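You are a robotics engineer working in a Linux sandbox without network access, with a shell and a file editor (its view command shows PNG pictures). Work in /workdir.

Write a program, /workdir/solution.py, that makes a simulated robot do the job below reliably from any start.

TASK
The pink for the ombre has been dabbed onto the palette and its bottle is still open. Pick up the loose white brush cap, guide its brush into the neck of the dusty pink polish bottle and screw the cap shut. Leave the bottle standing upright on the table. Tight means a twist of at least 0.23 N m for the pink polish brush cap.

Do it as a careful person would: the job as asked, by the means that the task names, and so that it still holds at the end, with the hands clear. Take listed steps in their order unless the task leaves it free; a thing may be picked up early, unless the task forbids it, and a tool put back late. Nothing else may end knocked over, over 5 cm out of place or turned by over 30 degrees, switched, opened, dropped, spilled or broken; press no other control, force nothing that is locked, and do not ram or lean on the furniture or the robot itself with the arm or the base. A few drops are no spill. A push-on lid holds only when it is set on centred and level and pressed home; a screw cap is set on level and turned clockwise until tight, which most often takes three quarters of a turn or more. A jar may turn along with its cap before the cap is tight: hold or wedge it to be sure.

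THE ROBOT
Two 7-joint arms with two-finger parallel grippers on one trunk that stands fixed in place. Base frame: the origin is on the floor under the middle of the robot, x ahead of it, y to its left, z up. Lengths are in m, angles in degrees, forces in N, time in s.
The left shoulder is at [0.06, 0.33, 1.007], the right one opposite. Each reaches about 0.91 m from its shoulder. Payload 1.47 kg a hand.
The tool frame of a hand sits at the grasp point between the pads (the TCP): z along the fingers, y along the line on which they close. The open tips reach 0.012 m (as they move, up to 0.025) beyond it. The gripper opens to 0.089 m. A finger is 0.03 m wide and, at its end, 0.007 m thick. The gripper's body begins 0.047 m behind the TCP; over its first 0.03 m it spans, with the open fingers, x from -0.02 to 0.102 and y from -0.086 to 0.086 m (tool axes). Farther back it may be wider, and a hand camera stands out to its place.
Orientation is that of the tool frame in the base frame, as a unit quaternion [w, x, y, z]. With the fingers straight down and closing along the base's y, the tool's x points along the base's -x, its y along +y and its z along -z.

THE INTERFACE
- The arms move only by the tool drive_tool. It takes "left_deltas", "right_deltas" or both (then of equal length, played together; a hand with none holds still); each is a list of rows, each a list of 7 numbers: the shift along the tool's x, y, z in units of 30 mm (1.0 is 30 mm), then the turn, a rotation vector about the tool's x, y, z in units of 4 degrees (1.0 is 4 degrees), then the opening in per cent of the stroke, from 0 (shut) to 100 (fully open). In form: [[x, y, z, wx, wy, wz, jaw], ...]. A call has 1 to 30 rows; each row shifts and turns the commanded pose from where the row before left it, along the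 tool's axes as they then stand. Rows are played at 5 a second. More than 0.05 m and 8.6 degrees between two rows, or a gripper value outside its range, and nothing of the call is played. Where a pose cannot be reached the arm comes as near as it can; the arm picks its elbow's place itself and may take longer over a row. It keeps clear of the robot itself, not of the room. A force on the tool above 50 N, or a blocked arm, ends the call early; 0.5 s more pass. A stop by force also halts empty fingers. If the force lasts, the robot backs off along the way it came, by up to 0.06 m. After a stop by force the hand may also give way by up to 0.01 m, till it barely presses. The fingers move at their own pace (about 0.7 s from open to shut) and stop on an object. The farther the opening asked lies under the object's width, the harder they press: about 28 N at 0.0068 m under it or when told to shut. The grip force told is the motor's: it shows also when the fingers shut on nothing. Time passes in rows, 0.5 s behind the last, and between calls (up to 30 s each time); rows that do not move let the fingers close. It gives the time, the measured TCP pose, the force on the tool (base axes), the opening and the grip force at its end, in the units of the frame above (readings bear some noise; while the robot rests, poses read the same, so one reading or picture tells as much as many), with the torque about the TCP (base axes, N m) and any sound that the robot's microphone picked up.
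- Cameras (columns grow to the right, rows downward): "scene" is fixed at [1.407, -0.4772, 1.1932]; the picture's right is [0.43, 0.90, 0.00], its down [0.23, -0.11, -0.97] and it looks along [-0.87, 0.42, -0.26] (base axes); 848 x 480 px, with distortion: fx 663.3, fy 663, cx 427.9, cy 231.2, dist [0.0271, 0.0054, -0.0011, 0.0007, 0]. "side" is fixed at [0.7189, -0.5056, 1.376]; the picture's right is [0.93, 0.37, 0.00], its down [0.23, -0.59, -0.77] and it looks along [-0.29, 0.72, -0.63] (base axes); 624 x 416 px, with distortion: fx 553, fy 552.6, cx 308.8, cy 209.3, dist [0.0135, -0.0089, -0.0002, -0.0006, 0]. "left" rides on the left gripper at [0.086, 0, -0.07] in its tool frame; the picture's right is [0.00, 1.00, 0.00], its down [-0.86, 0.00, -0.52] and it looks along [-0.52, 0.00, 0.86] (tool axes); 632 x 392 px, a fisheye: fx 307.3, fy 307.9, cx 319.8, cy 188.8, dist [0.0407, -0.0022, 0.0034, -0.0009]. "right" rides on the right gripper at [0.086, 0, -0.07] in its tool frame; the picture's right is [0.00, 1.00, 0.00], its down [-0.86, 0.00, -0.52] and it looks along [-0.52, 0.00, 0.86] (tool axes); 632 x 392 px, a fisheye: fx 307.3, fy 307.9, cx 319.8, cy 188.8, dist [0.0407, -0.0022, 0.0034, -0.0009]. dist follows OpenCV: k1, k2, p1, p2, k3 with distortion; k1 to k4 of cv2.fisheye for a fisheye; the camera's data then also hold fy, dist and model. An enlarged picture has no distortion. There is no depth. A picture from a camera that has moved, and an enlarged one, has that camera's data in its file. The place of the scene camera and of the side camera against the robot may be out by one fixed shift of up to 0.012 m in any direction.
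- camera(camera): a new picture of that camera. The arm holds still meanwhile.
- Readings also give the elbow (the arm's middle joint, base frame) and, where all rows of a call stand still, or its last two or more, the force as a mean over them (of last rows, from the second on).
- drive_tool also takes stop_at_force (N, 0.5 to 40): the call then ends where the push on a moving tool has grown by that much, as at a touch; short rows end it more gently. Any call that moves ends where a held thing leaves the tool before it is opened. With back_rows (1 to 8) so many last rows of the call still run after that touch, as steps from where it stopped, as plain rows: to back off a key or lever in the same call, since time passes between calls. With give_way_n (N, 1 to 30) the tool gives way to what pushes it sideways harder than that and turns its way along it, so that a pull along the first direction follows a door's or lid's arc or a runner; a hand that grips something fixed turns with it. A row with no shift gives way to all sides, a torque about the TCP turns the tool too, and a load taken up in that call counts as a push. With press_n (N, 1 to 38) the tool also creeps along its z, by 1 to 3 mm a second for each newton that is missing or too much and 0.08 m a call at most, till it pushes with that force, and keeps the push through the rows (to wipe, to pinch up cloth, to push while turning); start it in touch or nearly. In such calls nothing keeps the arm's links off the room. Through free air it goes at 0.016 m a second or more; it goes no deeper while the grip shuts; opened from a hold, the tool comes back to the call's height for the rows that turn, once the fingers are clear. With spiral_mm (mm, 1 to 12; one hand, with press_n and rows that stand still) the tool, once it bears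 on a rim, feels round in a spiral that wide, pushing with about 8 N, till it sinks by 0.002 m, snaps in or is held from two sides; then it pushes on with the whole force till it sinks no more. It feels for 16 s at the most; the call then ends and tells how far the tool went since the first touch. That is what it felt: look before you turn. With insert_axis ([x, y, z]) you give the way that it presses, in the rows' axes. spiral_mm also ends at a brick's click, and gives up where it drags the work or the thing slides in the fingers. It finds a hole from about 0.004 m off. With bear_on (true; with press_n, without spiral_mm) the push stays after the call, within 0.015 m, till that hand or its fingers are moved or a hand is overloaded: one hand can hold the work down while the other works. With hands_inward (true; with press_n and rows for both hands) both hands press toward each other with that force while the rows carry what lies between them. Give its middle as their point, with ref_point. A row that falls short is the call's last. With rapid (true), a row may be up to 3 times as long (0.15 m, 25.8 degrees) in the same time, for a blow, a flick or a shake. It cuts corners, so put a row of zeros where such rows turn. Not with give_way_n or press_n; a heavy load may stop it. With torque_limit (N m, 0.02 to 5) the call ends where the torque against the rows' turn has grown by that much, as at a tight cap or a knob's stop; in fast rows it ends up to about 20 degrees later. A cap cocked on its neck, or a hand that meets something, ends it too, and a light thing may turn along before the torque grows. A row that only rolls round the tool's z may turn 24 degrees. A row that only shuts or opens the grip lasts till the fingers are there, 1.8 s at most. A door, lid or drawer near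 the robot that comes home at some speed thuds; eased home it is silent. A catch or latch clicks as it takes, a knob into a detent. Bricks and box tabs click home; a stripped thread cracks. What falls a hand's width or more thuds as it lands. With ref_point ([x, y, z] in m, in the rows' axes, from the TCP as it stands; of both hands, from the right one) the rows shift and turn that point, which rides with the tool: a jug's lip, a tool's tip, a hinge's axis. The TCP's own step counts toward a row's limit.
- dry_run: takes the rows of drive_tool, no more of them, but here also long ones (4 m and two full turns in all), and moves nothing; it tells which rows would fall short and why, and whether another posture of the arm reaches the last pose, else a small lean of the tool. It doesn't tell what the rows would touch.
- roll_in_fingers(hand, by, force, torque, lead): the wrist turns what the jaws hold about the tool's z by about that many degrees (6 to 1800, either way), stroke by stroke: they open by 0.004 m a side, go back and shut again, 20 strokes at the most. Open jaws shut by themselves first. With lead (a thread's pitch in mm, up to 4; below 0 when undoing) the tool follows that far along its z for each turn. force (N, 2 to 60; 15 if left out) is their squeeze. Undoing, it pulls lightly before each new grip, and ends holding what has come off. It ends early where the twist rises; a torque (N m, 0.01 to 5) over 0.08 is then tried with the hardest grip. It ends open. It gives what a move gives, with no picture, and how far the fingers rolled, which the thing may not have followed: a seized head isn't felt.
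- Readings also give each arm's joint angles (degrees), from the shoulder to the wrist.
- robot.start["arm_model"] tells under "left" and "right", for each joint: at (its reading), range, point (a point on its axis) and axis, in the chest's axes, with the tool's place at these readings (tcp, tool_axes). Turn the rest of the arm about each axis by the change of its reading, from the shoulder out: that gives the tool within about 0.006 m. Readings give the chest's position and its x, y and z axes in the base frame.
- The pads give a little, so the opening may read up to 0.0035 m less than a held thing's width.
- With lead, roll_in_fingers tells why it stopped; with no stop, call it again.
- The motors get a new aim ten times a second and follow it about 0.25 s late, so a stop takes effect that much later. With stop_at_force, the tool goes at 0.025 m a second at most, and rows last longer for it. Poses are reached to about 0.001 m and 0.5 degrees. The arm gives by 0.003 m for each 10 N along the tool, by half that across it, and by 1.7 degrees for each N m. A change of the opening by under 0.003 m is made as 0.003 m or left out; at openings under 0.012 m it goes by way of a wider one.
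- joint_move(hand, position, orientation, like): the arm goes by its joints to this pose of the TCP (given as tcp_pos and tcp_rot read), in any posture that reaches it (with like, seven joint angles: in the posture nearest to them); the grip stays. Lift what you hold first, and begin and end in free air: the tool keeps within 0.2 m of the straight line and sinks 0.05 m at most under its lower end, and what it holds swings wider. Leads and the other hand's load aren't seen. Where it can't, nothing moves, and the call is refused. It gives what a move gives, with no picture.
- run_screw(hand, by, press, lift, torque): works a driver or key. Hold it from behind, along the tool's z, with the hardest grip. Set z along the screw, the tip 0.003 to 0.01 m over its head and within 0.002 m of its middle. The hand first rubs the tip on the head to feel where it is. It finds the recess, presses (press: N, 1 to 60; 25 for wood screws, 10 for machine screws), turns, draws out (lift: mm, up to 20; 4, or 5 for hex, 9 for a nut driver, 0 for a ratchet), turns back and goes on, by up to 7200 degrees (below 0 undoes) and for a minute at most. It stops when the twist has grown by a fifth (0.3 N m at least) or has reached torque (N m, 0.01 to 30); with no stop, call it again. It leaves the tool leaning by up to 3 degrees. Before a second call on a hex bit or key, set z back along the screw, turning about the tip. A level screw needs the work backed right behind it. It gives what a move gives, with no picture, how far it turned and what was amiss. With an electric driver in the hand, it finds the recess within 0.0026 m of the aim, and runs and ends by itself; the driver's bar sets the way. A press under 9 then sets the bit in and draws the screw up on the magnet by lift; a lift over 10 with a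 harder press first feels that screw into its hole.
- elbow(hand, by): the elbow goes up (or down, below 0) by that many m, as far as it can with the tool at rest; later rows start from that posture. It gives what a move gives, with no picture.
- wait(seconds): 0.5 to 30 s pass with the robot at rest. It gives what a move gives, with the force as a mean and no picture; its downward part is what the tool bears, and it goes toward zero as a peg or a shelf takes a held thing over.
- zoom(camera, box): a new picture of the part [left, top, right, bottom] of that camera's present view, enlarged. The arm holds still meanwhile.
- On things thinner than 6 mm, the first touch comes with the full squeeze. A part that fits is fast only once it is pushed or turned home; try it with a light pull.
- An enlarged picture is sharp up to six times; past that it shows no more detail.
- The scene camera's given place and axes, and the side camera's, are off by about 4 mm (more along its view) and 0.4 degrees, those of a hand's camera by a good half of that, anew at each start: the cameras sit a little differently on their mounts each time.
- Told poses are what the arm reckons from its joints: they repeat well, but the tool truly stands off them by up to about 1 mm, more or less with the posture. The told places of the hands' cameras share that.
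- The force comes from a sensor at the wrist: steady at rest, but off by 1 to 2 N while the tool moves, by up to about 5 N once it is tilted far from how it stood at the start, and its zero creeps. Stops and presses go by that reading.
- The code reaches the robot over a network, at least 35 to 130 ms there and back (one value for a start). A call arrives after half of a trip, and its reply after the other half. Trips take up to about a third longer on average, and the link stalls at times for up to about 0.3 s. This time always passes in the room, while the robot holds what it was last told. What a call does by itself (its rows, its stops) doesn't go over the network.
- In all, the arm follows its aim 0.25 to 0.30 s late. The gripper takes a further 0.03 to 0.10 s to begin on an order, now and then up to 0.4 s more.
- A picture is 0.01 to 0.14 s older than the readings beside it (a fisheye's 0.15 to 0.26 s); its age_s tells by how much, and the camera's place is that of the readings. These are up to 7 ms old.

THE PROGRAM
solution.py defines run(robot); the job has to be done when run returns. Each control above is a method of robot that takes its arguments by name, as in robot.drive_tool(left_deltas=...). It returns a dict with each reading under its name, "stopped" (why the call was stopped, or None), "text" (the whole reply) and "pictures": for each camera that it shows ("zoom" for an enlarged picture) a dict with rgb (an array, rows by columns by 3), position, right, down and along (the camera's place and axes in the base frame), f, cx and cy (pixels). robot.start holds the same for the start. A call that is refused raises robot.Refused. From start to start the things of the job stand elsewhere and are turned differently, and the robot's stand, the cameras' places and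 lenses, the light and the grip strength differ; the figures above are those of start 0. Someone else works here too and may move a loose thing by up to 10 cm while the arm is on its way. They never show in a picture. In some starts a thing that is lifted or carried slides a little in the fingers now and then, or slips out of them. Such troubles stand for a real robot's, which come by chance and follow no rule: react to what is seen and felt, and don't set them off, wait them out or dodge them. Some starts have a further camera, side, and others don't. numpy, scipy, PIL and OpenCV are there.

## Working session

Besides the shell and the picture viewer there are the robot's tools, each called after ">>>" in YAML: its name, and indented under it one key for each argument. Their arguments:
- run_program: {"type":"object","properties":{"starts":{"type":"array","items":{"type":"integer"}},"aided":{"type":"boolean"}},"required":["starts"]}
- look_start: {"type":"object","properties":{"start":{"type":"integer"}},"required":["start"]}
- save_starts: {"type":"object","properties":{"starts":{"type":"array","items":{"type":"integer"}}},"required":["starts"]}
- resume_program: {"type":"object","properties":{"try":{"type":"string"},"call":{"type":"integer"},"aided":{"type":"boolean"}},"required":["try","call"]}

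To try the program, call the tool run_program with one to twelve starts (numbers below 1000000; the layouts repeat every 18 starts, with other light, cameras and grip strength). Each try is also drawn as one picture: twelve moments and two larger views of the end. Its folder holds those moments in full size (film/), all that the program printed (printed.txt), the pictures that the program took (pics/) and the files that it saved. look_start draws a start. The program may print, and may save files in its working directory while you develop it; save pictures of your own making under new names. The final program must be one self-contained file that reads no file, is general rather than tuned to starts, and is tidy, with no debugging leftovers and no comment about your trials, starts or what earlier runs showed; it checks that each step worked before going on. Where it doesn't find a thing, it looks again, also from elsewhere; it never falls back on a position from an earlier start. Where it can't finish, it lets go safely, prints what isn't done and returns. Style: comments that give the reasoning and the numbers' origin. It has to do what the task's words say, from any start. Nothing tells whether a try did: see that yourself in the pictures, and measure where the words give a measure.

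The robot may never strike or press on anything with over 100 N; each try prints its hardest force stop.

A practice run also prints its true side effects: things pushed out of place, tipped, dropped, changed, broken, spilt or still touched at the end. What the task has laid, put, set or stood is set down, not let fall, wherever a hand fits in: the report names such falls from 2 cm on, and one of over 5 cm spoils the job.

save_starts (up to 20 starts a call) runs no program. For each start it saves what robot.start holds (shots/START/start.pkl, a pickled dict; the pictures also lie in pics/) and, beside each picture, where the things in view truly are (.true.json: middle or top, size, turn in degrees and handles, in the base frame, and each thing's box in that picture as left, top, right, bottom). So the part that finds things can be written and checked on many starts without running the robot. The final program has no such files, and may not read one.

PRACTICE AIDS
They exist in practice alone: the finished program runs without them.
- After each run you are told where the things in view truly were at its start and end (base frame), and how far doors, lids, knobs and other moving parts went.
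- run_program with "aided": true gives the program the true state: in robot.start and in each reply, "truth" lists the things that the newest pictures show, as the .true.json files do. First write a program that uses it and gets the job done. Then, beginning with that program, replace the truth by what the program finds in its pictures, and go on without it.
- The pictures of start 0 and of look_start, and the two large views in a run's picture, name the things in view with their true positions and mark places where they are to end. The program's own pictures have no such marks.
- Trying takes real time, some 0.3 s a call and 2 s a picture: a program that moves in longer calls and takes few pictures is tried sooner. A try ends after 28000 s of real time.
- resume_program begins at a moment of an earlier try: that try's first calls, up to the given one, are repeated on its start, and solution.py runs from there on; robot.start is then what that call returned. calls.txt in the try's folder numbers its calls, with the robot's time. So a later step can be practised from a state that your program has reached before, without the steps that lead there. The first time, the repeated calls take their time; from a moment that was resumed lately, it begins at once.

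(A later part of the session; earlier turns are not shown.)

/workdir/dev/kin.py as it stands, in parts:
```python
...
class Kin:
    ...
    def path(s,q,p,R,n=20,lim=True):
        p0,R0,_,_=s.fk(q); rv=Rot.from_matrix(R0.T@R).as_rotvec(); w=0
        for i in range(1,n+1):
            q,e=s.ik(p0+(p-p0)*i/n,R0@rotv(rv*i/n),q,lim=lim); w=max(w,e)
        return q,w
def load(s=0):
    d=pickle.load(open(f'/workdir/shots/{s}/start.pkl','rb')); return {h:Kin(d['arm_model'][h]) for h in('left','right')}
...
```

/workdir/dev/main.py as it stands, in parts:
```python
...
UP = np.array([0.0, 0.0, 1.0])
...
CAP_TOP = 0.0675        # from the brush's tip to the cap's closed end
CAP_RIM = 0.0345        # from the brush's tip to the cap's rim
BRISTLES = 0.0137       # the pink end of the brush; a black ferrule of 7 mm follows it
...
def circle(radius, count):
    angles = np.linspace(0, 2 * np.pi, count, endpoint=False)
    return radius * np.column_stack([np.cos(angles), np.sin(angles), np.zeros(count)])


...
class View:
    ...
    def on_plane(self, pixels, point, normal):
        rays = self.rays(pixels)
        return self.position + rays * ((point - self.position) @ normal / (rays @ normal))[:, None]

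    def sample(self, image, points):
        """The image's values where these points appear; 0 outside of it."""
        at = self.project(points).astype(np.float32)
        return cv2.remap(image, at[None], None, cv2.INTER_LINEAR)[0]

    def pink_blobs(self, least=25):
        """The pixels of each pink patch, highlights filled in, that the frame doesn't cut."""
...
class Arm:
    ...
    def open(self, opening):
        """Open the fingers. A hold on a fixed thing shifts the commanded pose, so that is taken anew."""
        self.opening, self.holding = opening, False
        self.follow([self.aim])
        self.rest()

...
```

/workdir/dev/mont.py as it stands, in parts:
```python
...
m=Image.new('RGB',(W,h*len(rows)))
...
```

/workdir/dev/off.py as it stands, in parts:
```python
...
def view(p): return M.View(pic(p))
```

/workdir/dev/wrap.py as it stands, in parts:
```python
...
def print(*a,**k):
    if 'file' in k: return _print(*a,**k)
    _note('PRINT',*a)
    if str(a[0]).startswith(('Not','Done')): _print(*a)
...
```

```bash
cd /workdir && python3 dev/sum.py 041; grep -v '^  #' runs/041_start129/dev.log | cut -c1-220 | awk 'NR<=150'
```

```text
041_start124 t=220.0 g=28 
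    misfit [1.0, 1.5, 1.8] depth [(2.6, 9.1)] went [[-0.1, 2.5, -6.4]] Frange [3.7 1.7 1.4] early max 0.06 peak 0.336 ['444 0.33621212854025045 2'] [] []
041_start125 t=201.2 g=28 
    misfit [0.8, 0.9, 1.0] depth [(0.7, 7.4)] went [[-0.7, 1.2, -6.7]] Frange [3.9 2.2 2.2] early max 0.08 peak 0.424 ['450 0.4236874124367438 2'] [] []
041_start126 t=210.1 g=28 
    misfit [0.4, 0.9, 1.3] depth [(0.5, 7.4)] went [[0.2, -1.1, -6.9]] Frange [3.9 2.7 1.1] early max 0.06 peak 0.331 ['444 0.31097512508853425 2'] [] []
041_start127 t=234.6 g=28 carry_bottle=2
    misfit [0.9, 1.0, 1.1] depth [(8.5, 9.1)] went [[-0.6, 0.9, -0.2]] Frange [3.5 2.  0.9] early max 0.09 peak 0.329 ['456 0.31864967191031546 2'] [] []
041_start128 t=235.4 g=28 carry_bottle=2
    misfit [1.0, 1.2, 1.3] depth [(-0.0, 6.5)] went [[-0.4, 1.7, -6.4]] Frange [3.6 1.7 1. ] early max 0.08 peak 0.336 ['444 0.3102712095733234 2'] [] []
041_start129 t=370.3 g=28 take_bottle=3 straddle=3 carry_bottle=1 search_cap=11 grab_cap=13 lay_cap_handy=9 recover=2
    misfit [] depth [] went [] Frange [0. 0. 0.] early max 0.0 peak 0.0 [] ['Not done: the right hand did not get hold of the cap'] ['the right hand lost what it held']
041_start130 t=224.5 g=28 
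    misfit [0.5, 0.8, 0.7] depth [(8.3, 8.2)] went [[-0.7, 0.9, -0.2]] Frange [3.6 2.9 1.1] early max 0.1 peak 0.345 ['444 0.34508843123047794 2'] [] []
041_start131 t=215.1 g=28 
    misfit [1.2, 1.4, 1.4] depth [(7.7, 8.0)] went [[-0.8, 0.9, -0.3]] Frange [2.4 2.7 2.4] early max 0.05 peak 0.358 ['447 0.3577305818792221 2'] [] []
041_start132 t=256.2 g=28 carry_bottle=2
    misfit [0.9, 0.9, 0.9] depth [(8.3, 8.4)] went [[-0.6, 0.7, -0.1]] Frange [3.3 3.5 1. ] early max 0.1 peak 0.389 ['453 0.36827000434482676 2'] [] []
041_start133 t=219.9 g=28 carry_bottle=2
    misfit [0.9, 1.0, 1.1] depth [(2.7, 9.5)] went [[-0.1, 1.3, -6.6]] Frange [1.9 2.5 1.5] early max 0.07 peak 0.346 ['444 0.3461770289200393 2'] [] []
041_start134 t=367.8 g=25 take_bottle=3 straddle=3 search_cap=3 grab_cap=5 lay_cap_handy=2 aim_brush=2 recover=2
    misfit [0.6, 1.3, 1.3] depth [(1.9, 8.7)] went [[0.6, -2.3, -6.7]] Frange [2.9 3.  1.8] early max 0.08 peak 0.358 ['447 0.3578831511675468 2'] [] ['the right hand lost what it held']
041_start135 t=212.3 g=25 
    misfit [0.4, 0.5, 1.1] depth [(0.9, 7.6)] went [[-1.6, 2.2, -6.7]] Frange [3.1 3.2 2.9] early max 0.06 peak 0.371 ['447 0.3262633526034938 2'] [] []
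> do
bottle_in_any -> [0.6925 0.0782 0.751 ]
> park left
< park None foot [0.6925 0.0782 0.751 ]
> take_bottle
> park right
< park None foot [0.6925 0.0782 0.751 ]
> see_bottle 0.13
< see_bottle [0.698  0.0664 0.7496] foot [0.6925 0.0782 0.751 ]
> see_bottle 0.045
< see_bottle [0.6969 0.0688 0.752 ] foot [0.698  0.0664 0.7496]
> straddle [0.6969 0.0688 0.752 ] 0.0
> close_on_bottle
> see_bottle 0.04
< see_bottle [0.6957 0.0704 0.7602] foot [0.6969 0.0688 0.7602]
< close_on_bottle True foot [0.6956 0.0706 0.7602]
< straddle True foot [0.6956 0.0706 0.7602]
< take_bottle None foot [0.6956 0.0706 0.7602]
> close_bottle
> put_cap_on
> hold_bottle
> carry_bottle [0.63   0.04   0.7602]
< carry_bottle None foot [0.6305 0.039  0.7602]
> close_on_bottle
> see_bottle 0.04
< see_bottle [0.6293 0.0382 0.7602] foot [0.6305 0.039  0.7602]
< close_on_bottle True foot [0.6289 0.039  0.7602]
< hold_bottle None foot [0.6289 0.039  0.7602]
> take_cap
> search_cap
> park right
< park None foot [0.6289 0.039  0.7602]
lying_cap_in -> (array([ 0.7159, -0.079 ,  0.772 ]), array([0.0194, 0.9998, 0.    ]))
< search_cap (array([ 0.7159, -0.079 ,  0.772 ]), array([0.0194, 0.9998, 0.    ])) foot [0.6289 0.039  0.7602]
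> hanging_grasp
< hanging_grasp Grasp(arm=<<run_path>.Arm object at 0x7fb2bf6bd310>, heading=np.float64(88.88936754260429), dip=40, sense=1, lean=0, skew=0) foot [0.6289 0.039  0.7602]
> hold_bottle
< hold_bottle None foot [0.6289 0.039  0.7602]
> grab_cap ('right', np.float64(88.88936754260429), 40, 1, 0, 0)
lying_cap_in -> (array([ 0.7136, -0.0811,  0.772 ]), array([-0.006,  1.   , -0.   ]))
lying_cap_in -> (array([ 0.7138, -0.0816,  0.772 ]), array([-0.0033,  1.    , -0.    ]))
< grab_cap True foot [0.6289 0.039  0.7602]
> roll_hand
< roll_hand TROUBLE the right hand lost what it held
< take_cap TROUBLE the right hand lost what it held
< put_cap_on TROUBLE the right hand lost what it held
> recover
< recover None foot [0.6289 0.039  0.7602]
> put_cap_on
> hold_bottle
< hold_bottle None foot [0.6289 0.039  0.7602]
> take_cap
> search_cap
> park right
< park None foot [0.6289 0.039  0.7602]
lying_cap_in -> (array([ 0.6889, -0.0385,  0.772 ]), array([ 0.9036,  0.4284, -0.    ]))
< search_cap (array([ 0.6889, -0.0385,  0.772 ]), array([ 0.9036,  0.4284, -0.    ])) foot [0.6289 0.039  0.7602]
> hanging_grasp
< hanging_grasp None foot [0.6289 0.039  0.7602]
> lay_cap_handy 0
> leave_bottle
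< leave_bottle None foot [0.6289 0.039  0.7602]
> park left
< park None foot [0.6289 0.039  0.7602]
> park right
< park None foot [0.6289 0.039  0.7602]
> grab_cap ('right', np.float64(25.36899164653476), 90, 1, np.float64(-0.0), np.float64(-0.0))
lying_cap_in -> (array([ 0.686 , -0.0427,  0.772 ]), array([ 0.9183,  0.3958, -0.    ]))
lying_cap_in -> (array([ 0.685 , -0.0412,  0.772 ]), array([ 0.9174,  0.3979, -0.    ]))
< grab_cap True foot [0.6289 0.039  0.7602]
> set_down right
< set_down None foot [0.6289 0.039  0.7602]
> park right
< park None foot [0.6289 0.039  0.7602]
< lay_cap_handy True foot [0.6289 0.039  0.7602]
> hanging_grasp
< hanging_grasp Grasp(arm=<<run_path>.Arm object at 0x7fb2bf6bd310>, heading=np.float64(90.0), dip=40, sense=1, lean=0, skew=0) foot [0.6289 0.039  0.7602]
> hold_bottle
> take_bottle
> park right
< park None foot [0.6289 0.039  0.7602]
> see_bottle 0.13
< see_bottle [0.6282 0.0375 0.7602] foot [0.6289 0.039  0.7602]
> see_bottle 0.045
< see_bottle [0.6281 0.0377 0.7602] foot [0.6282 0.0375 0.7602]
> straddle [0.6281 0.0377 0.7602] 0.0
> close_on_bottle
> see_bottle 0.04
< see_bottle [0.628  0.0376 0.7604] foot [0.6281 0.0377 0.7604]
< close_on_bottle True foot [0.6273 0.0379 0.7604]
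< straddle True foot [0.6273 0.0379 0.7604]
< take_bottle None foot [0.6273 0.0379 0.7604]
< hold_bottle None foot [0.6273 0.0379 0.7604]
> grab_cap ('right', np.float64(90.0), 40, 1, 0, 0)
lying_cap_in -> (array([ 0.6494, -0.0564,  0.7722]), array([0.0044, 1.    , 0.    ]))
lying_cap_in -> (array([ 0.649 , -0.0568,  0.7722]), array([ 0.0062,  1.    , -0.    ]))
< grab_cap True foot [0.6273 0.0379 0.7604]
> roll_hand
< roll_hand TROUBLE the right hand lost what it held
< take_cap TROUBLE the right hand lost what it held
< put_cap_on TROUBLE the right hand lost what it held
> recover
< recover None foot [0.6273 0.0379 0.7604]
> put_cap_on
> hold_bottle
< hold_bottle None foot [0.6273 0.0379 0.7604]
> find_mouth
mouth_in -> [0.6256 0.0382 0.8154]
< find_mouth [0.6256 0.0382 0.8154] foot [0.6273 0.0379 0.7604]
> take_cap
> search_cap
> park right
< park None foot [0.6273 0.0379 0.7604]
lying_cap_in -> (array([ 0.6522, -0.1073,  0.7722]), array([ 0.1113, -0.9938, -0.    ]))
< search_cap (array([ 0.6522, -0.1073,  0.7722]), array([ 0.1113, -0.9938, -0.    ])) foot [0.6273 0.0379 0.7604]
> hanging_grasp
< hanging_grasp None foot [0.6273 0.0379 0.7604]
> lay_cap_handy 0
> leave_bottle
< leave_bottle None foot [0.6273 0.0379 0.7604]
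> park left
< park None foot [0.6273 0.0379 0.7604]
> park right
< park None foot [0.6273 0.0379 0.7604]
> grab_cap ('right', np.float64(96.39021174844594), 90, -1, np.float64(-0.0), np.float64(-0.0))
lying_cap_in -> (array([ 0.6498, -0.1069,  0.7722]), array([ 0.1265, -0.992 ,  0.    ]))
lying_cap_in -> (array([ 0.6497, -0.1085,  0.7722]), array([ 0.117 , -0.9931,  0.    ]))
< grab_cap True foot [0.6273 0.0379 0.7604]
> set_down right
< set_down None foot [0.6273 0.0379 0.7604]
> park right
< park None foot [0.6273 0.0379 0.7604]
< lay_cap_handy True foot [0.6273 0.0379 0.7604]
> hanging_grasp
< hanging_grasp Grasp(arm=<<run_path>.Arm object at 0x7fb2bf6bd310>, heading=np.float64(90.00000000000001), dip=40, sense=1, lean=0, skew=0) foot [0.6273 0.0379 0.7604]
> hold_bottle
> take_bottle
> park right
< park None foot [0.6273 0.0379 0.7604]
> see_bottle 0.13
< see_bottle [0.6266 0.0372 0.7604] foot [0.6273 0.0379 0.7604]
> see_bottle 0.045
< see_bottle [0.6268 0.0371 0.7604] foot [0.6266 0.0372 0.7604]
> straddle [0.6268 0.0371 0.7604] 0.0
> close_on_bottle
> see_bottle 0.04
< see_bottle [0.6263 0.0366 0.76  ] foot [0.6268 0.0371 0.76  ]
< close_on_bottle True foot [0.6259 0.0374 0.76  ]
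< straddle True foot [0.6259 0.0374 0.76  ]
< take_bottle None foot [0.6259 0.0374 0.76  ]
```

View /workdir/runs/041_start129/film.png

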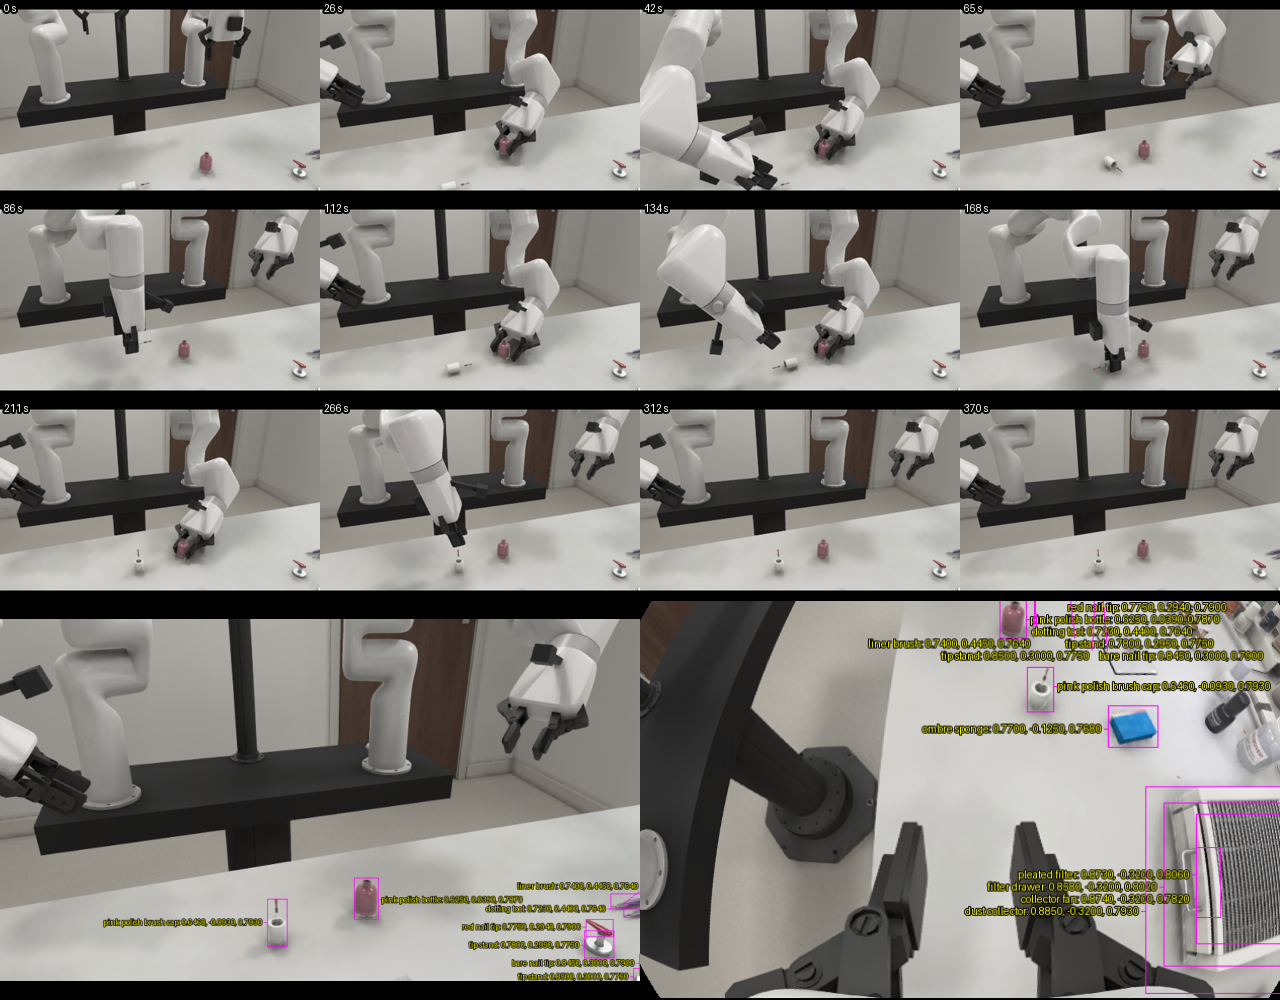

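```bash
cd /workdir && grep -n "grab_cap ('right', np.float64(96.39" runs/041_start129/dev.log; awk '/grab_cap \(.right., np.float64\(96.39/{f=1} f{print; n++} n>48{exit}' runs/041_start129/dev.log | cut -c1-260; ls runs/041_start129/film runs/041_start129/pics | head -120 | tr '\n' ' '
```

```text
246:> grab_cap ('right', np.float64(96.39021174844594), 90, -1, np.float64(-0.0), np.float64(-0.0))
> grab_cap ('right', np.float64(96.39021174844594), 90, -1, np.float64(-0.0), np.float64(-0.0))
  #118 t=161.7 right n=12 p=[0.648, -0.0528, 0.8769] F=[0.0, -0.6, 0.2] w=0.036 g=0.0 q=[ 55  51 -48  72  37  73 -89]
  #119 zoom right 
lying_cap_in -> (array([ 0.6498, -0.1069,  0.7722]), array([ 0.1265, -0.992 ,  0.    ]))
  #120 t=163.3 right n=3 p=[0.6444, -0.0529, 0.8261] F=[-0.3, -0.1, 0.0] w=0.036 g=0.0 q=[ 56  54 -47  76  40  67 -92]
  #121 zoom right 
lying_cap_in -> (array([ 0.6497, -0.1085,  0.7722]), array([ 0.117 , -0.9931,  0.    ]))
  #122 t=164.3 right n=1 p=[0.6446, -0.0548, 0.8167] F=[-0.3, -0.3, -0.1] w=0.036 g=0.0 q=[ 56  54 -47  77  40  66 -92]
  #123 t=166.6 right n=8 p=[0.6446, -0.0542, 0.786] F=[-0.2, -0.3, 0.0] w=0.036 g=0.1 q=[ 55  56 -45  78  41  62 -92]
  #124 t=167.9 right n=1 p=[0.6449, -0.0545, 0.7859] F=[-0.2, -0.3, 0.1] w=0.0234 g=28.1 q=[ 55  56 -45  78  41  62 -92]
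  #125 t=168.9 right n=2 p=[0.6449, -0.0545, 0.7859] F=[-0.1, -0.2, 0.1] w=0.0234 g=27.5 q=[ 55  56 -45  78  41  62 -92]
< grab_cap True foot [0.6273 0.0379 0.7604]
  #126 t=170.4 right n=4 p=[0.6449, -0.0547, 0.8564] F=[-0.4, -0.4, -0.1] w=0.0234 g=27.3 q=[ 56  51 -48  75  38  70 -90]
  #127 t=174.3 right n=16 p=[0.6453, -0.0838, 0.8563] F=[-0.4, -0.4, -0.1] w=0.0234 g=0.4 q=[ 62  57 -62  78  50  74  -5]
  #128 t=178.2 right n=16 p=[0.6466, -0.1131, 0.8564] F=[-0.1, 0.0, 0.2] w=0.0227 g=28.0 q=[ 64  63 -74  81  60  80  81]
> set_down right
  #129 t=183.0 right n=20 p=[0.6466, -0.113, 0.7858] F=[0.3, -0.2, 0.6] w=0.0227 g=27.5 q=[ 64  68 -69  83  64  73  79] stopped in row 20 (right hand): the force on the tool changed by as much as was asked; the commanded pose now lies on the row's line, as far
  #130 t=184.1 right n=1 p=[0.6466, -0.113, 0.7857] F=[0.1, -0.1, 0.0] w=0.0347 g=0.1 q=[ 64  68 -69  83  64  73  79]
  #131 t=184.9 right n=1 p=[0.6466, -0.113, 0.7858] F=[0.0, -0.1, 0.1] w=0.0347 g=0.0 q=[ 64  68 -69  83  64  73  79]
  #132 t=186.4 right n=4 p=[0.6465, -0.1132, 0.8858] F=[-0.2, -0.2, -0.1] w=0.0347 g=0.0 q=[ 64  61 -75  79  58  82  82]
< set_down None foot [0.6273 0.0379 0.7604]
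> park right
  #133 t=188.1 right n=5 p=[0.5761, -0.1393, 0.97] F=[-0.2, -0.1, 0.1] w=0.0347 g=0.1 q=[ 80  50 -88  94  50  86  79]
  #134 joint_move 't: 193.1\nleft_tcp_pos: [0.5606, 0.3195, 0.9693]\nleft_tcp_rot: [0.213, 0.785, -0.454, 0.365]\nleft_ft_force: [-0.5, 0.6, -0.2]\nleft_moment: [-0.08, -0.03, 0.03]\nleft_gripper_width: 0.036\nleft_grasp_forc'
  #135 t=193.9 right n=1 p=[0.5596, -0.3198, 0.9701] F=[-0.3, 0.2, 0.2] w=0.0347 g=0.1 q=[  26   24  -53  104   60   96 -133]
  #136 t=194.8 right n=1 p=[0.5605, -0.3203, 0.97] F=[-0.3, 0.3, 0.5] w=0.0347 g=0.0 q=[  25   24  -53  104   61   96 -133]
< park None foot [0.6273 0.0379 0.7604]
< lay_cap_handy True foot [0.6273 0.0379 0.7604]
> hanging_grasp
  #136 dry_run 'every row is in reach'
< hanging_grasp Grasp(arm=<<run_path>.Arm object at 0x7fb2bf6bd310>, heading=np.float64(90.00000000000001), dip=40, sense=1, lean=0, skew=0) foot [0.6273 0.0379 0.7604]
> hold_bottle
> take_bottle
> park right
  #137 joint_move 't: 195.8\nleft_tcp_pos: [0.5606, 0.3196, 0.9693]\nleft_tcp_rot: [0.213, 0.785, -0.454, 0.365]\nleft_ft_force: [-0.4, 0.5, -0.1]\nleft_moment: [-0.06, -0.03, 0.03]\nleft_gripper_width: 0.036\nleft_grasp_forc'
  #138 t=196.7 right n=1 p=[0.5605, -0.3204, 0.9701] F=[-0.3, 0.4, 0.5] w=0.0347 g=0.1 q=[  25   24  -53  104   61   96 -133]
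  #139 t=197.6 right n=1 p=[0.5596, -0.3199, 0.9704] F=[-0.3, 0.2, 0.7] w=0.0347 g=0.0 q=[  26   24  -53  104   60   96 -133]
< park None foot [0.6273 0.0379 0.7604]
  #140 t=200.1 left n=9 p=[0.5715, 0.1225, 0.9167] F=[-0.9, 1.2, 0.2] w=0.0598 g=0.1 q=[  28    8  -18  133  108   47 -138]
> see_bottle 0.13
  #141 zoom left 
< see_bottle [0.6266 0.0372 0.7604] foot [0.6273 0.0379 0.7604]
  #142 t=201.8 left n=4 p=[0.6092, 0.0639, 0.8511] F=[-0.6, 0.7, -0.3] w=0.0598 g=0.1 q=[  30   25  -15  122  120   47 -144]
> see_bottle 0.045
  #143 zoom left 
< see_bottle [0.6268 0.0371 0.7604] foot [0.6266 0.0372 0.7604]
> straddle [0.6268 0.0371 0.7604] 0.0
  #144 t=202.8 left n=1 p=[0.6202, 0.0471, 0.8465] F=[-0.3, 1.0, -0.4] w=0.0598 g=0.1 q=[  31   28  -14  118  122   46 -143]
  #145 t=207.3 left n=22 p=[0.6205, 0.0464, 0.7823] F=[-0.9, 0.9, 0.2] w=0.0598 g=0.3 q=[  31   37  -15  116  128   51 -150] stopped in row 19 (left hand): the force on the tool changed by as much as was asked; the commanded pose now lies on the row's line, as
runs/041_start129/film: 00_0s.png 01_26s.png 02_42s.png 03_65s.png 04_86s.png 05_112s.png 06_134s.png 07_168s.png 08_211s.png 09_266s.png 10_312s.png 11_370s.png  runs/041_start129/pics: 000_left.json 000_left.png 000_right.json 000_right.png 000_scene.json 000_scene.png 000_side.json 000_side.png 009_zoom.json 009_zoom.png 012_zoom.json 012_zoom.png 017_zoom.json 017_zoom.png 027_zoom.json 027_zoom.png 035_zoom.json 035_zoom.png 039_zoom.json 039_zoom.png 041_zoom.json 041_zoom.png 056_zoom.json 056_zoom.png 072_zoom.json 072_zoom.png 075_zoom.json 075_zoom.png 101_zoom.json 101_zoom.png 103_zoom.json 103_zoom.png 108_zoom.json 108_zoom.png 114_zoom.json 114_zoom.png 116_zoom.json 116_zoom.png 127_zoom.json 127_zoom.png 133_zoom.json 133_zoom.png 148_zoom.json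 148_zoom.png 150_zoom.json 150_zoom.png 175_zoom.json 175_zoom.png 177_zoom.json 177_zoom.png 181_zoom.json 181_zoom.png 187_zoom.json 187_zoom.png 193_zoom.json 193_zoom.png 197_zoom.json 197_zoom.png 203_zoom.json 203_zoom.png 220_zoom.json 220_zoom.png 230_zoom.json 230_zoom.png 243_zoom.json 243_zoom.png 252_zoom.json 252_zoom.png 266_zoom.json 266_zoom.png 275_zoom.json 275_zoom.png 289_zoom.json 289_zoom.png 299_zoom.json 299_zoom.png 313_zoom.json 313_zoom.png 323_zoom.json 323_zoom.png 337_zoom.json 337_zoom.png 347_zoom.json 347_zoom.png 362_zoom.json 362_zoom.png 
```

```bash
cd /workdir && cat dev/off.py dev/mont.py dev/h.py dev/place.py dev/t2.py | head -150; python3 - <<'E'
from PIL import Image
import glob
fs=sorted(glob.glob('/workdir/runs/041_start129/pics/*_zoom.png'))
fs=[f for f in fs if int(f.split('/')[-1][:3])>=187][:12]
W=Image.new('RGB',(4*400,3*400))
for i,f in enumerate(fs): W.paste(Image.open(f).resize((400,400)),(i%4*400,i//4*400))
W.save('/tmp/m.png'); print([f[-12:] for f in fs])
E
sed -n '/#14[5-9] /,$p' runs/041_start129/dev.log | grep -E 'lying_cap_in|grab_cap' | cut -c1-200 | head -40
```

```text
import sys,json,glob,numpy as np
sys.path.insert(0,'/workdir/dev')
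from PIL import Image
import main as M
np.set_printoptions(suppress=True,precision=4,linewidth=200)
def pic(p):
    d=json.load(open(p.replace('.png','.json'))); d['rgb']=np.array(Image.open(p).convert('RGB')); return d
def view(p): return M.View(pic(p))
import sys
from PIL import Image
out=sys.argv[1]; cols=int(sys.argv[2]); h=int(sys.argv[3]); fs=sys.argv[4:]
ims=[Image.open(f).convert('RGB') for f in fs]
ims=[i.resize((int(i.width*h/i.height),h),Image.LANCZOS) for i in ims]
rows=[ims[i:i+cols] for i in range(0,len(ims),cols)]
W=max(sum(i.width for i in r) for r in rows)
m=Image.new('RGB',(W,h*len(rows)))
for k,r in enumerate(rows):
    x=0
    for i in r: m.paste(i,(x,k*h)); x+=i.width
m.save(out)

def resumed(robot,foot,left=True,right=True):
    r=_R(robot)
    robot.start["pictures"]={k:robot.camera(camera=k)["pictures"][k] for k in ("left","right")}
    job=Job(r); job.foot=np.array(foot); job.table=foot[2]
    for arm,h in ((job.left,left),(job.right,right)):
        if h: arm.opening=0.0; arm.holding=True
    def look(n):
        job.left.look_at(job.foot+0.05*UP,0.05); _print(n,_truth(),job.right.pose[0],job.right.read("ft_force"),job.left.pose[0],job.left.read("ft_force"))
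    return job,look

def place(job,target,heading):
    """dev: put the lying cap at a target"""
    target=np.array([*target,job.table])
    job.leave_bottle(); job.park(job.left); job.park(job.right)
    job.cap=job.cap or job.search_cap()
    m=job.cap_middle()
    for dip,arm,sense in product((90,70,55),(job.right,job.left),(1,-1)):
        s0=wrapped(heading_of(sense*job.cap[1])-arm.bearing(m)); s1=wrapped(heading+(0 if sense==1 else 180)-arm.bearing(target))
        h0,h1=arm.bearing(m)+s0,arm.bearing(target)+s1
        poses=[job.grasp_pose(m+p*(target-m),h0+p*(h1-h0),dip,above=0.09) for p in (0,0.33,0.66,1)]
        if max(abs(s0),abs(s1))<=150 and arm.reaches(*poses, job.grasp_pose(target,h1,dip)):
            if job.grab_cap(Grasp(arm,h0,dip,sense)):
                for p in poses: arm.go(*p,step=0.02,turn=6)
                job.set_down(arm); job.park(arm)
                job.cap=None; job.cap_hint=None
                return True
    return False

def trial(job,targets):
    for target,heading in targets:
        _note('=========== PLACE',target,heading)
        ok=place(job,target,heading)
        job.hold_bottle()
        t0=job.readings['t']; _note('=========== TAKE')
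        job.cap=None; job.cap_hint=None
        for k in range(3):
            try:
                job.take_cap(); res='taken'; break
            except Slipped as e:
                _print('slip'); job.recover(); res='slips'
            except Trouble as e:
                res='TROUBLE '+str(e); break
        _print(target,heading,'placed' if ok else 'NOT placed',res,round(job.readings['t']-t0),job.foot)
        if res!='taken': return
        try: job.lay_cap_back()
        except Slipped: _print('slip2'); job.recover()

LIGHT=True
def _shut(self,width):
    self.opening = width-0.003 if (LIGHT and width<0.03) else 0.0
    self.follow([self.aim]); self.follow([self.aim]*2)
    self.holding = abs(self.read("gripper_width")-width)<0.0045 and self.read("grasp_force")>8
    return self.holding
Arm.shut=_shut
_follow=Arm.follow
def follow(self,poses,**o):
    r=_follow(self,poses,**o)
    if self.holding and self.read("grasp_force")<5:
        self.holding=False; raise Slipped('lost')
    if r and 'held thing left' in r:
        self.holding=False; raise Slipped('lost(msg)')
    return r
Arm.follow=follow
def run(robot):
    r=_R(robot); job=Job(r)
    job.foot = bottle_in_any([View(picture) for picture in robot.start["pictures"].values()])
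    job.park(job.left); job.take_bottle()
    for k in range(4):
        try:
            job.hold_bottle(); job.take_cap()
            _print('grip',job.right.read("grasp_force"),job.right.read("gripper_width"))
            m=job.aim_brush(job.find_mouth())
            _print('aimed',m); break
        except Slipped as e:
            h=min((job.left,job.right),key=lambda a:a.read("gripper_width")); p=h.pose[0]
            job.recover(); job.cap=job.search_cap(); c=job.cap[0]-0.05*job.cap[1]
            _print('slip',e,p,'->',(c-p)[:2],round(np.linalg.norm((c-p)[:2]),3))
['187_zoom.png', '193_zoom.png', '197_zoom.png', '203_zoom.png', '220_zoom.png', '230_zoom.png', '243_zoom.png', '252_zoom.png', '266_zoom.png', '275_zoom.png', '289_zoom.png', '299_zoom.png']
> grab_cap ('right', np.float64(90.00000000000001), 40, 1, 0, 0)
lying_cap_in -> None
< grab_cap False foot [0.6259 0.0374 0.76  ]
lying_cap_in -> (array([ 0.6713, -0.0406,  0.7718]), array([0.3612, 0.9325, 0.    ]))
> grab_cap ('right', np.float64(68.82449017070789), 40, 1, 0, 0)
lying_cap_in -> None
< grab_cap False foot [0.6259 0.0374 0.76  ]
lying_cap_in -> (array([ 0.6715, -0.0406,  0.7718]), array([ 0.3582,  0.9337, -0.    ]))
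> grab_cap ('right', np.float64(69.01233408333098), 70, 1, np.float64(-0.0), np.float64(-0.0))
lying_cap_in -> None
< grab_cap False foot [0.6259 0.0374 0.76  ]
lying_cap_in -> (array([ 0.6715, -0.0406,  0.7718]), array([0.358 , 0.9337, 0.    ]))
> grab_cap ('right', np.float64(69.02494520899103), 70, 1, np.float64(-0.0), np.float64(-0.0))
lying_cap_in -> None
< grab_cap False foot [0.6259 0.0374 0.76  ]
lying_cap_in -> (array([ 0.6713, -0.0407,  0.7718]), array([ 0.3628,  0.9319, -0.    ]))
> grab_cap ('left', np.float64(-111.26945381998442), 70, -1, np.float64(0.0), np.float64(-0.0))
lying_cap_in -> None
< grab_cap False foot [0.6259 0.0374 0.76  ]
lying_cap_in -> (array([ 0.6712, -0.0406,  0.7718]), array([0.3549, 0.9349, 0.    ]))
> grab_cap ('left', np.float64(-110.78887205194275), 70, -1, np.float64(0.0), np.float64(-0.0))
lying_cap_in -> None
< grab_cap False foot [0.6259 0.0374 0.76  ]
lying_cap_in -> (array([ 0.6713, -0.0405,  0.7718]), array([0.359 , 0.9333, 0.    ]))
> grab_cap ('right', np.float64(68.96081427544165), 55, 1, np.float64(-0.0), np.float64(-0.0))
lying_cap_in -> None
< grab_cap False foot [0.6259 0.0374 0.76  ]
lying_cap_in -> (array([ 0.6716, -0.0406,  0.7718]), array([0.3561, 0.9344, 0.    ]))
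> grab_cap ('right', np.float64(69.13757189469321), 55, 1, np.float64(-0.0), np.float64(-0.0))
lying_cap_in -> None
< grab_cap False foot [0.6259 0.0374 0.76  ]
lying_cap_in -> (array([ 0.6718, -0.0406,  0.7718]), array([ 0.3574,  0.934 , -0.    ]))
> grab_cap ('left', np.float64(-110.94007660276326), 55, -1, np.float64(0.0), np.float64(-0.0))
lying_cap_in -> None
< grab_cap False foot [0.6259 0.0374 0.76  ]
```

View /tmp/m.png

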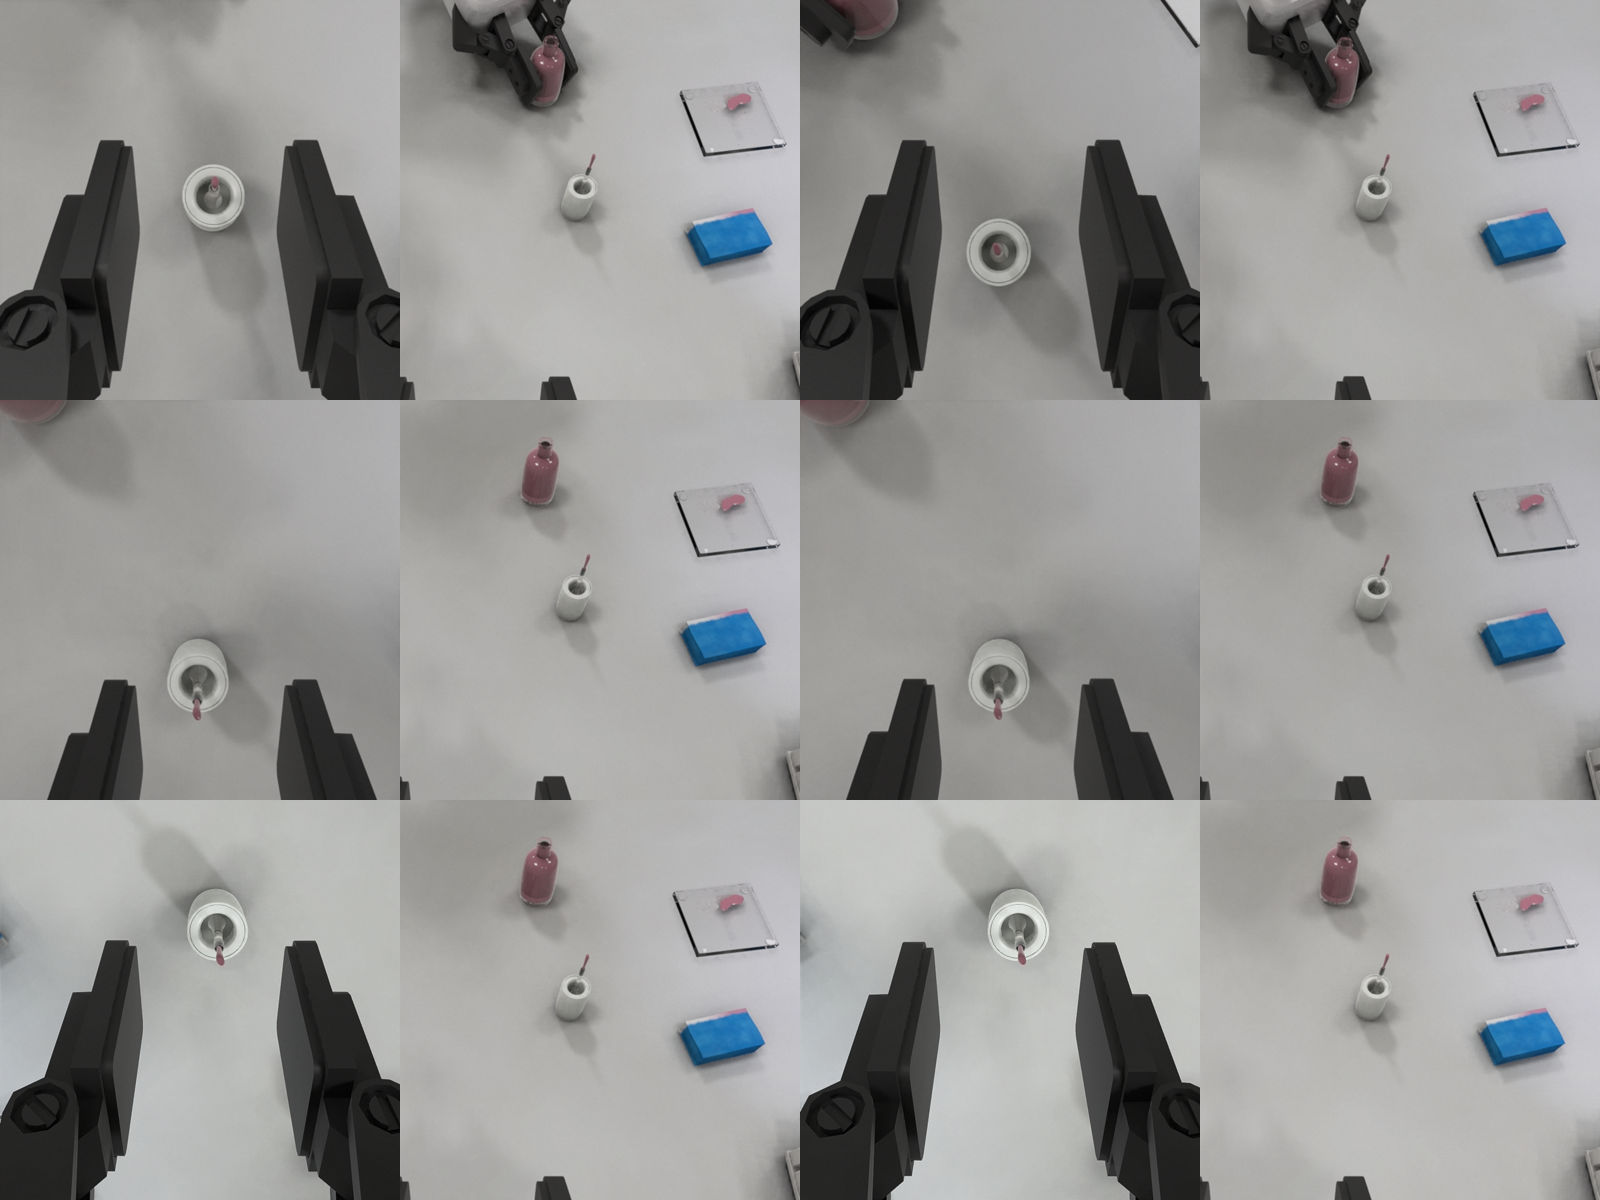

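```bash
cd /workdir && cp dev/main.py dev/main_041.py
cat > /tmp/st.py <<'E'
import sys; sys.path.insert(0,'/workdir/dev')
from off import *
from main import *
from multiprocessing import Pool
def cands(view,table):
    for pixels in view.pink_blobs():
        points=view.on_plane(pixels,(table+CAP_TOP-BRISTLES/2)*UP,UP)
        middle=points.mean(axis=0)
        rim=np.append(middle[:2],table+CAP_TOP-CAP_RIM)
        ring=view.sample(view.brightness,rim+circle(0.0095,36)); bore=view.sample(view.brightness,rim+circle(0.005,36))
        red=np.median(np.abs(view.sample(view.redness,rim+circle(0.0095,36))))
        size=np.linalg.norm(points-middle,axis=1).max()
        yield middle,size,np.percentile(ring,25),np.median(ring),np.median(bore),np.percentile(bore,75),red
def f(p):
    try: v=view(p)
    except Exception as e: return []
    return [(p,*c) for c in cands(v,0.76)]
if __name__=='__main__':
    fs=sorted(glob.glob('/workdir/runs/0[2-4]*/pics/*_zoom.png')); print(len(fs))
    with Pool(8) as P: R=sum(P.map(f,fs,chunksize=8),[])
    import pickle; pickle.dump(R,open('/tmp/st.pkl','wb'))
    for r in R:
        if '041_start129' in r[0] and int(r[0].split('/')[-1][:3])>=187 and np.linalg.norm(r[1][:2]-[0.646,-0.093])<0.02: print(r[0][-12:],r[1],np.round(r[2:],3))
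E
nproc; time python3 /tmp/st.py
```

```text
2
1592
187_zoom.png [ 0.6494 -0.0926  0.8207] [0.002 1.123 1.15  0.532 0.593 0.004]
193_zoom.png [ 0.6514 -0.0905  0.8207] [0.008 0.924 1.01  0.601 0.773 0.002]
197_zoom.png [ 0.6484 -0.092   0.8207] [0.002 1.082 1.1   0.426 0.52  0.003]
203_zoom.png [ 0.6516 -0.0907  0.8207] [0.008 0.931 0.988 0.593 0.794 0.002]
220_zoom.png [ 0.6489 -0.0938  0.8207] [0.004 1.063 1.087 0.582 0.646 0.004]
230_zoom.png [ 0.6515 -0.0907  0.8207] [0.008 0.939 0.999 0.582 0.773 0.002]
243_zoom.png [ 0.6496 -0.0941  0.8207] [0.004 1.055 1.083 0.573 0.631 0.003]
252_zoom.png [ 0.6513 -0.0908  0.8207] [0.008 0.944 0.998 0.584 0.771 0.001]
266_zoom.png [ 0.6451 -0.0939  0.8207] [0.004 0.959 1.104 0.585 0.633 0.004]
275_zoom.png [ 0.6513 -0.0907  0.8207] [0.008 0.945 1.004 0.59  0.777 0.002]
289_zoom.png [ 0.6452 -0.0937  0.8207] [0.004 1.032 1.12  0.586 0.642 0.003]
299_zoom.png [ 0.6514 -0.0906  0.8207] [0.008 0.923 0.981 0.598 0.785 0.002]
313_zoom.png [ 0.6493 -0.094   0.8207] [0.002 1.072 1.099 0.523 0.595 0.003]
323_zoom.png [ 0.6517 -0.0906  0.8207] [0.008 0.922 1.001 0.624 0.807 0.002]
337_zoom.png [ 0.6492 -0.0932  0.8207] [0.002 1.078 1.105 0.504 0.613 0.003]
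347_zoom.png [ 0.6518 -0.0906  0.8207] [0.008 0.931 0.996 0.604 0.783 0.002]
362_zoom.png [ 0.6448 -0.0943  0.8207] [0.002 1.098 1.139 0.532 0.621 0.003]
real	0m25.857s
user	0m44.618s
sys	0m5.994s
```

```bash
cd /workdir && python3 - <<'E'
import pickle,numpy as np
np.set_printoptions(suppress=True,precision=3,linewidth=200)
R=pickle.load(open('/tmp/st.pkl','rb'))
print(len(R))
F=[r for r in R if not ('041_start129' in r[0] and int(r[0].split('/')[-1][:3])>=187 and np.linalg.norm(r[1][:2]-[0.646,-0.093])<0.02)]
F=[r for r in F if r[2]<0.015 and r[3]>0.45]
F.sort(key=lambda r:r[5]/max(r[3],0.01))
for r in F[:25]: print(r[0][14:],r[1],np.round(r[2:],3),round(r[5]/r[3],2))
E
```

```text
2488
041_start129/pics/175_zoom.png [ 0.646 -0.094  0.821] [0.01  0.938 0.964 0.656 0.908 0.002] 0.7
035_start110/pics/047_zoom.png [ 0.691 -0.028  0.821] [0.003 0.52  0.973 0.412 0.591 0.002] 0.79
021_start49/pics/022_zoom.png [0.623 0.047 0.821] [0.013 0.495 0.55  0.424 0.534 0.104] 0.86
038_start114/pics/022_zoom.png [0.622 0.047 0.821] [0.013 0.483 0.545 0.429 0.522 0.097] 0.89
037_start104/pics/094_zoom.png [0.846 0.018 0.821] [0.011 0.785 0.882 0.701 0.867 0.01 ] 0.89
021_start55/pics/011_zoom.png [0.67  0.071 0.821] [0.014 0.491 0.54  0.441 0.532 0.064] 0.9
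021_start30/pics/022_zoom.png [0.624 0.049 0.821] [0.013 0.469 0.527 0.424 0.515 0.098] 0.9
020_start16/pics/011_zoom.png [ 0.606 -0.042  0.821] [0.014 0.495 0.555 0.451 0.556 0.092] 0.91
027_start29/pics/121_zoom.png [0.625 0.052 0.821] [0.013 0.457 0.543 0.416 0.555 0.126] 0.91
040_start119/pics/017_zoom.png [0.689 0.158 0.821] [0.012 0.454 0.514 0.414 0.488 0.108] 0.91
030_start29/pics/752_zoom.png [0.622 0.098 0.821] [0.013 0.487 0.542 0.445 0.534 0.067] 0.91
038_start122/pics/011_zoom.png [0.661 0.052 0.821] [0.012 0.469 0.529 0.429 0.516 0.106] 0.91
026_start29/pics/070_zoom.png [0.625 0.051 0.821] [0.013 0.458 0.552 0.421 0.563 0.089] 0.92
040_start206/pics/017_zoom.png [0.561 0.003 0.821] [0.013 0.479 0.549 0.441 0.547 0.112] 0.92
026_start29/pics/092_zoom.png [0.625 0.051 0.821] [0.013 0.452 0.55  0.417 0.553 0.091] 0.92
032_start55/pics/437_zoom.png [0.636 0.057 0.821] [0.014 0.478 0.55  0.443 0.556 0.097] 0.92
038_start116/pics/011_zoom.png [0.562 0.001 0.821] [0.013 0.454 0.529 0.42  0.519 0.081] 0.93
021_start32/pics/022_zoom.png [0.624 0.049 0.821] [0.013 0.484 0.545 0.45  0.545 0.09 ] 0.93
038_start112/pics/064_zoom.png [ 0.599 -0.094  0.821] [0.004 0.883 0.944 0.822 0.859 0.002] 0.93
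021_start49/pics/011_zoom.png [0.771 0.197 0.821] [0.013 0.471 0.525 0.44  0.512 0.084] 0.93
021_start25/pics/098_zoom.png [ 0.623 -0.072  0.821] [0.006 0.835 0.872 0.783 0.917 0.001] 0.94
027_start29/pics/223_zoom.png [0.626 0.053 0.821] [0.013 0.484 0.552 0.454 0.537 0.068] 0.94
038_start112/pics/011_zoom.png [0.582 0.066 0.821] [0.013 0.455 0.522 0.428 0.527 0.098] 0.94
021_start29/pics/011_zoom.png [0.689 0.162 0.821] [0.013 0.461 0.522 0.433 0.513 0.101] 0.94
041_start124/pics/017_zoom.png [ 0.605 -0.042  0.821] [0.013 0.495 0.553 0.465 0.563 0.1  ] 0.94
```

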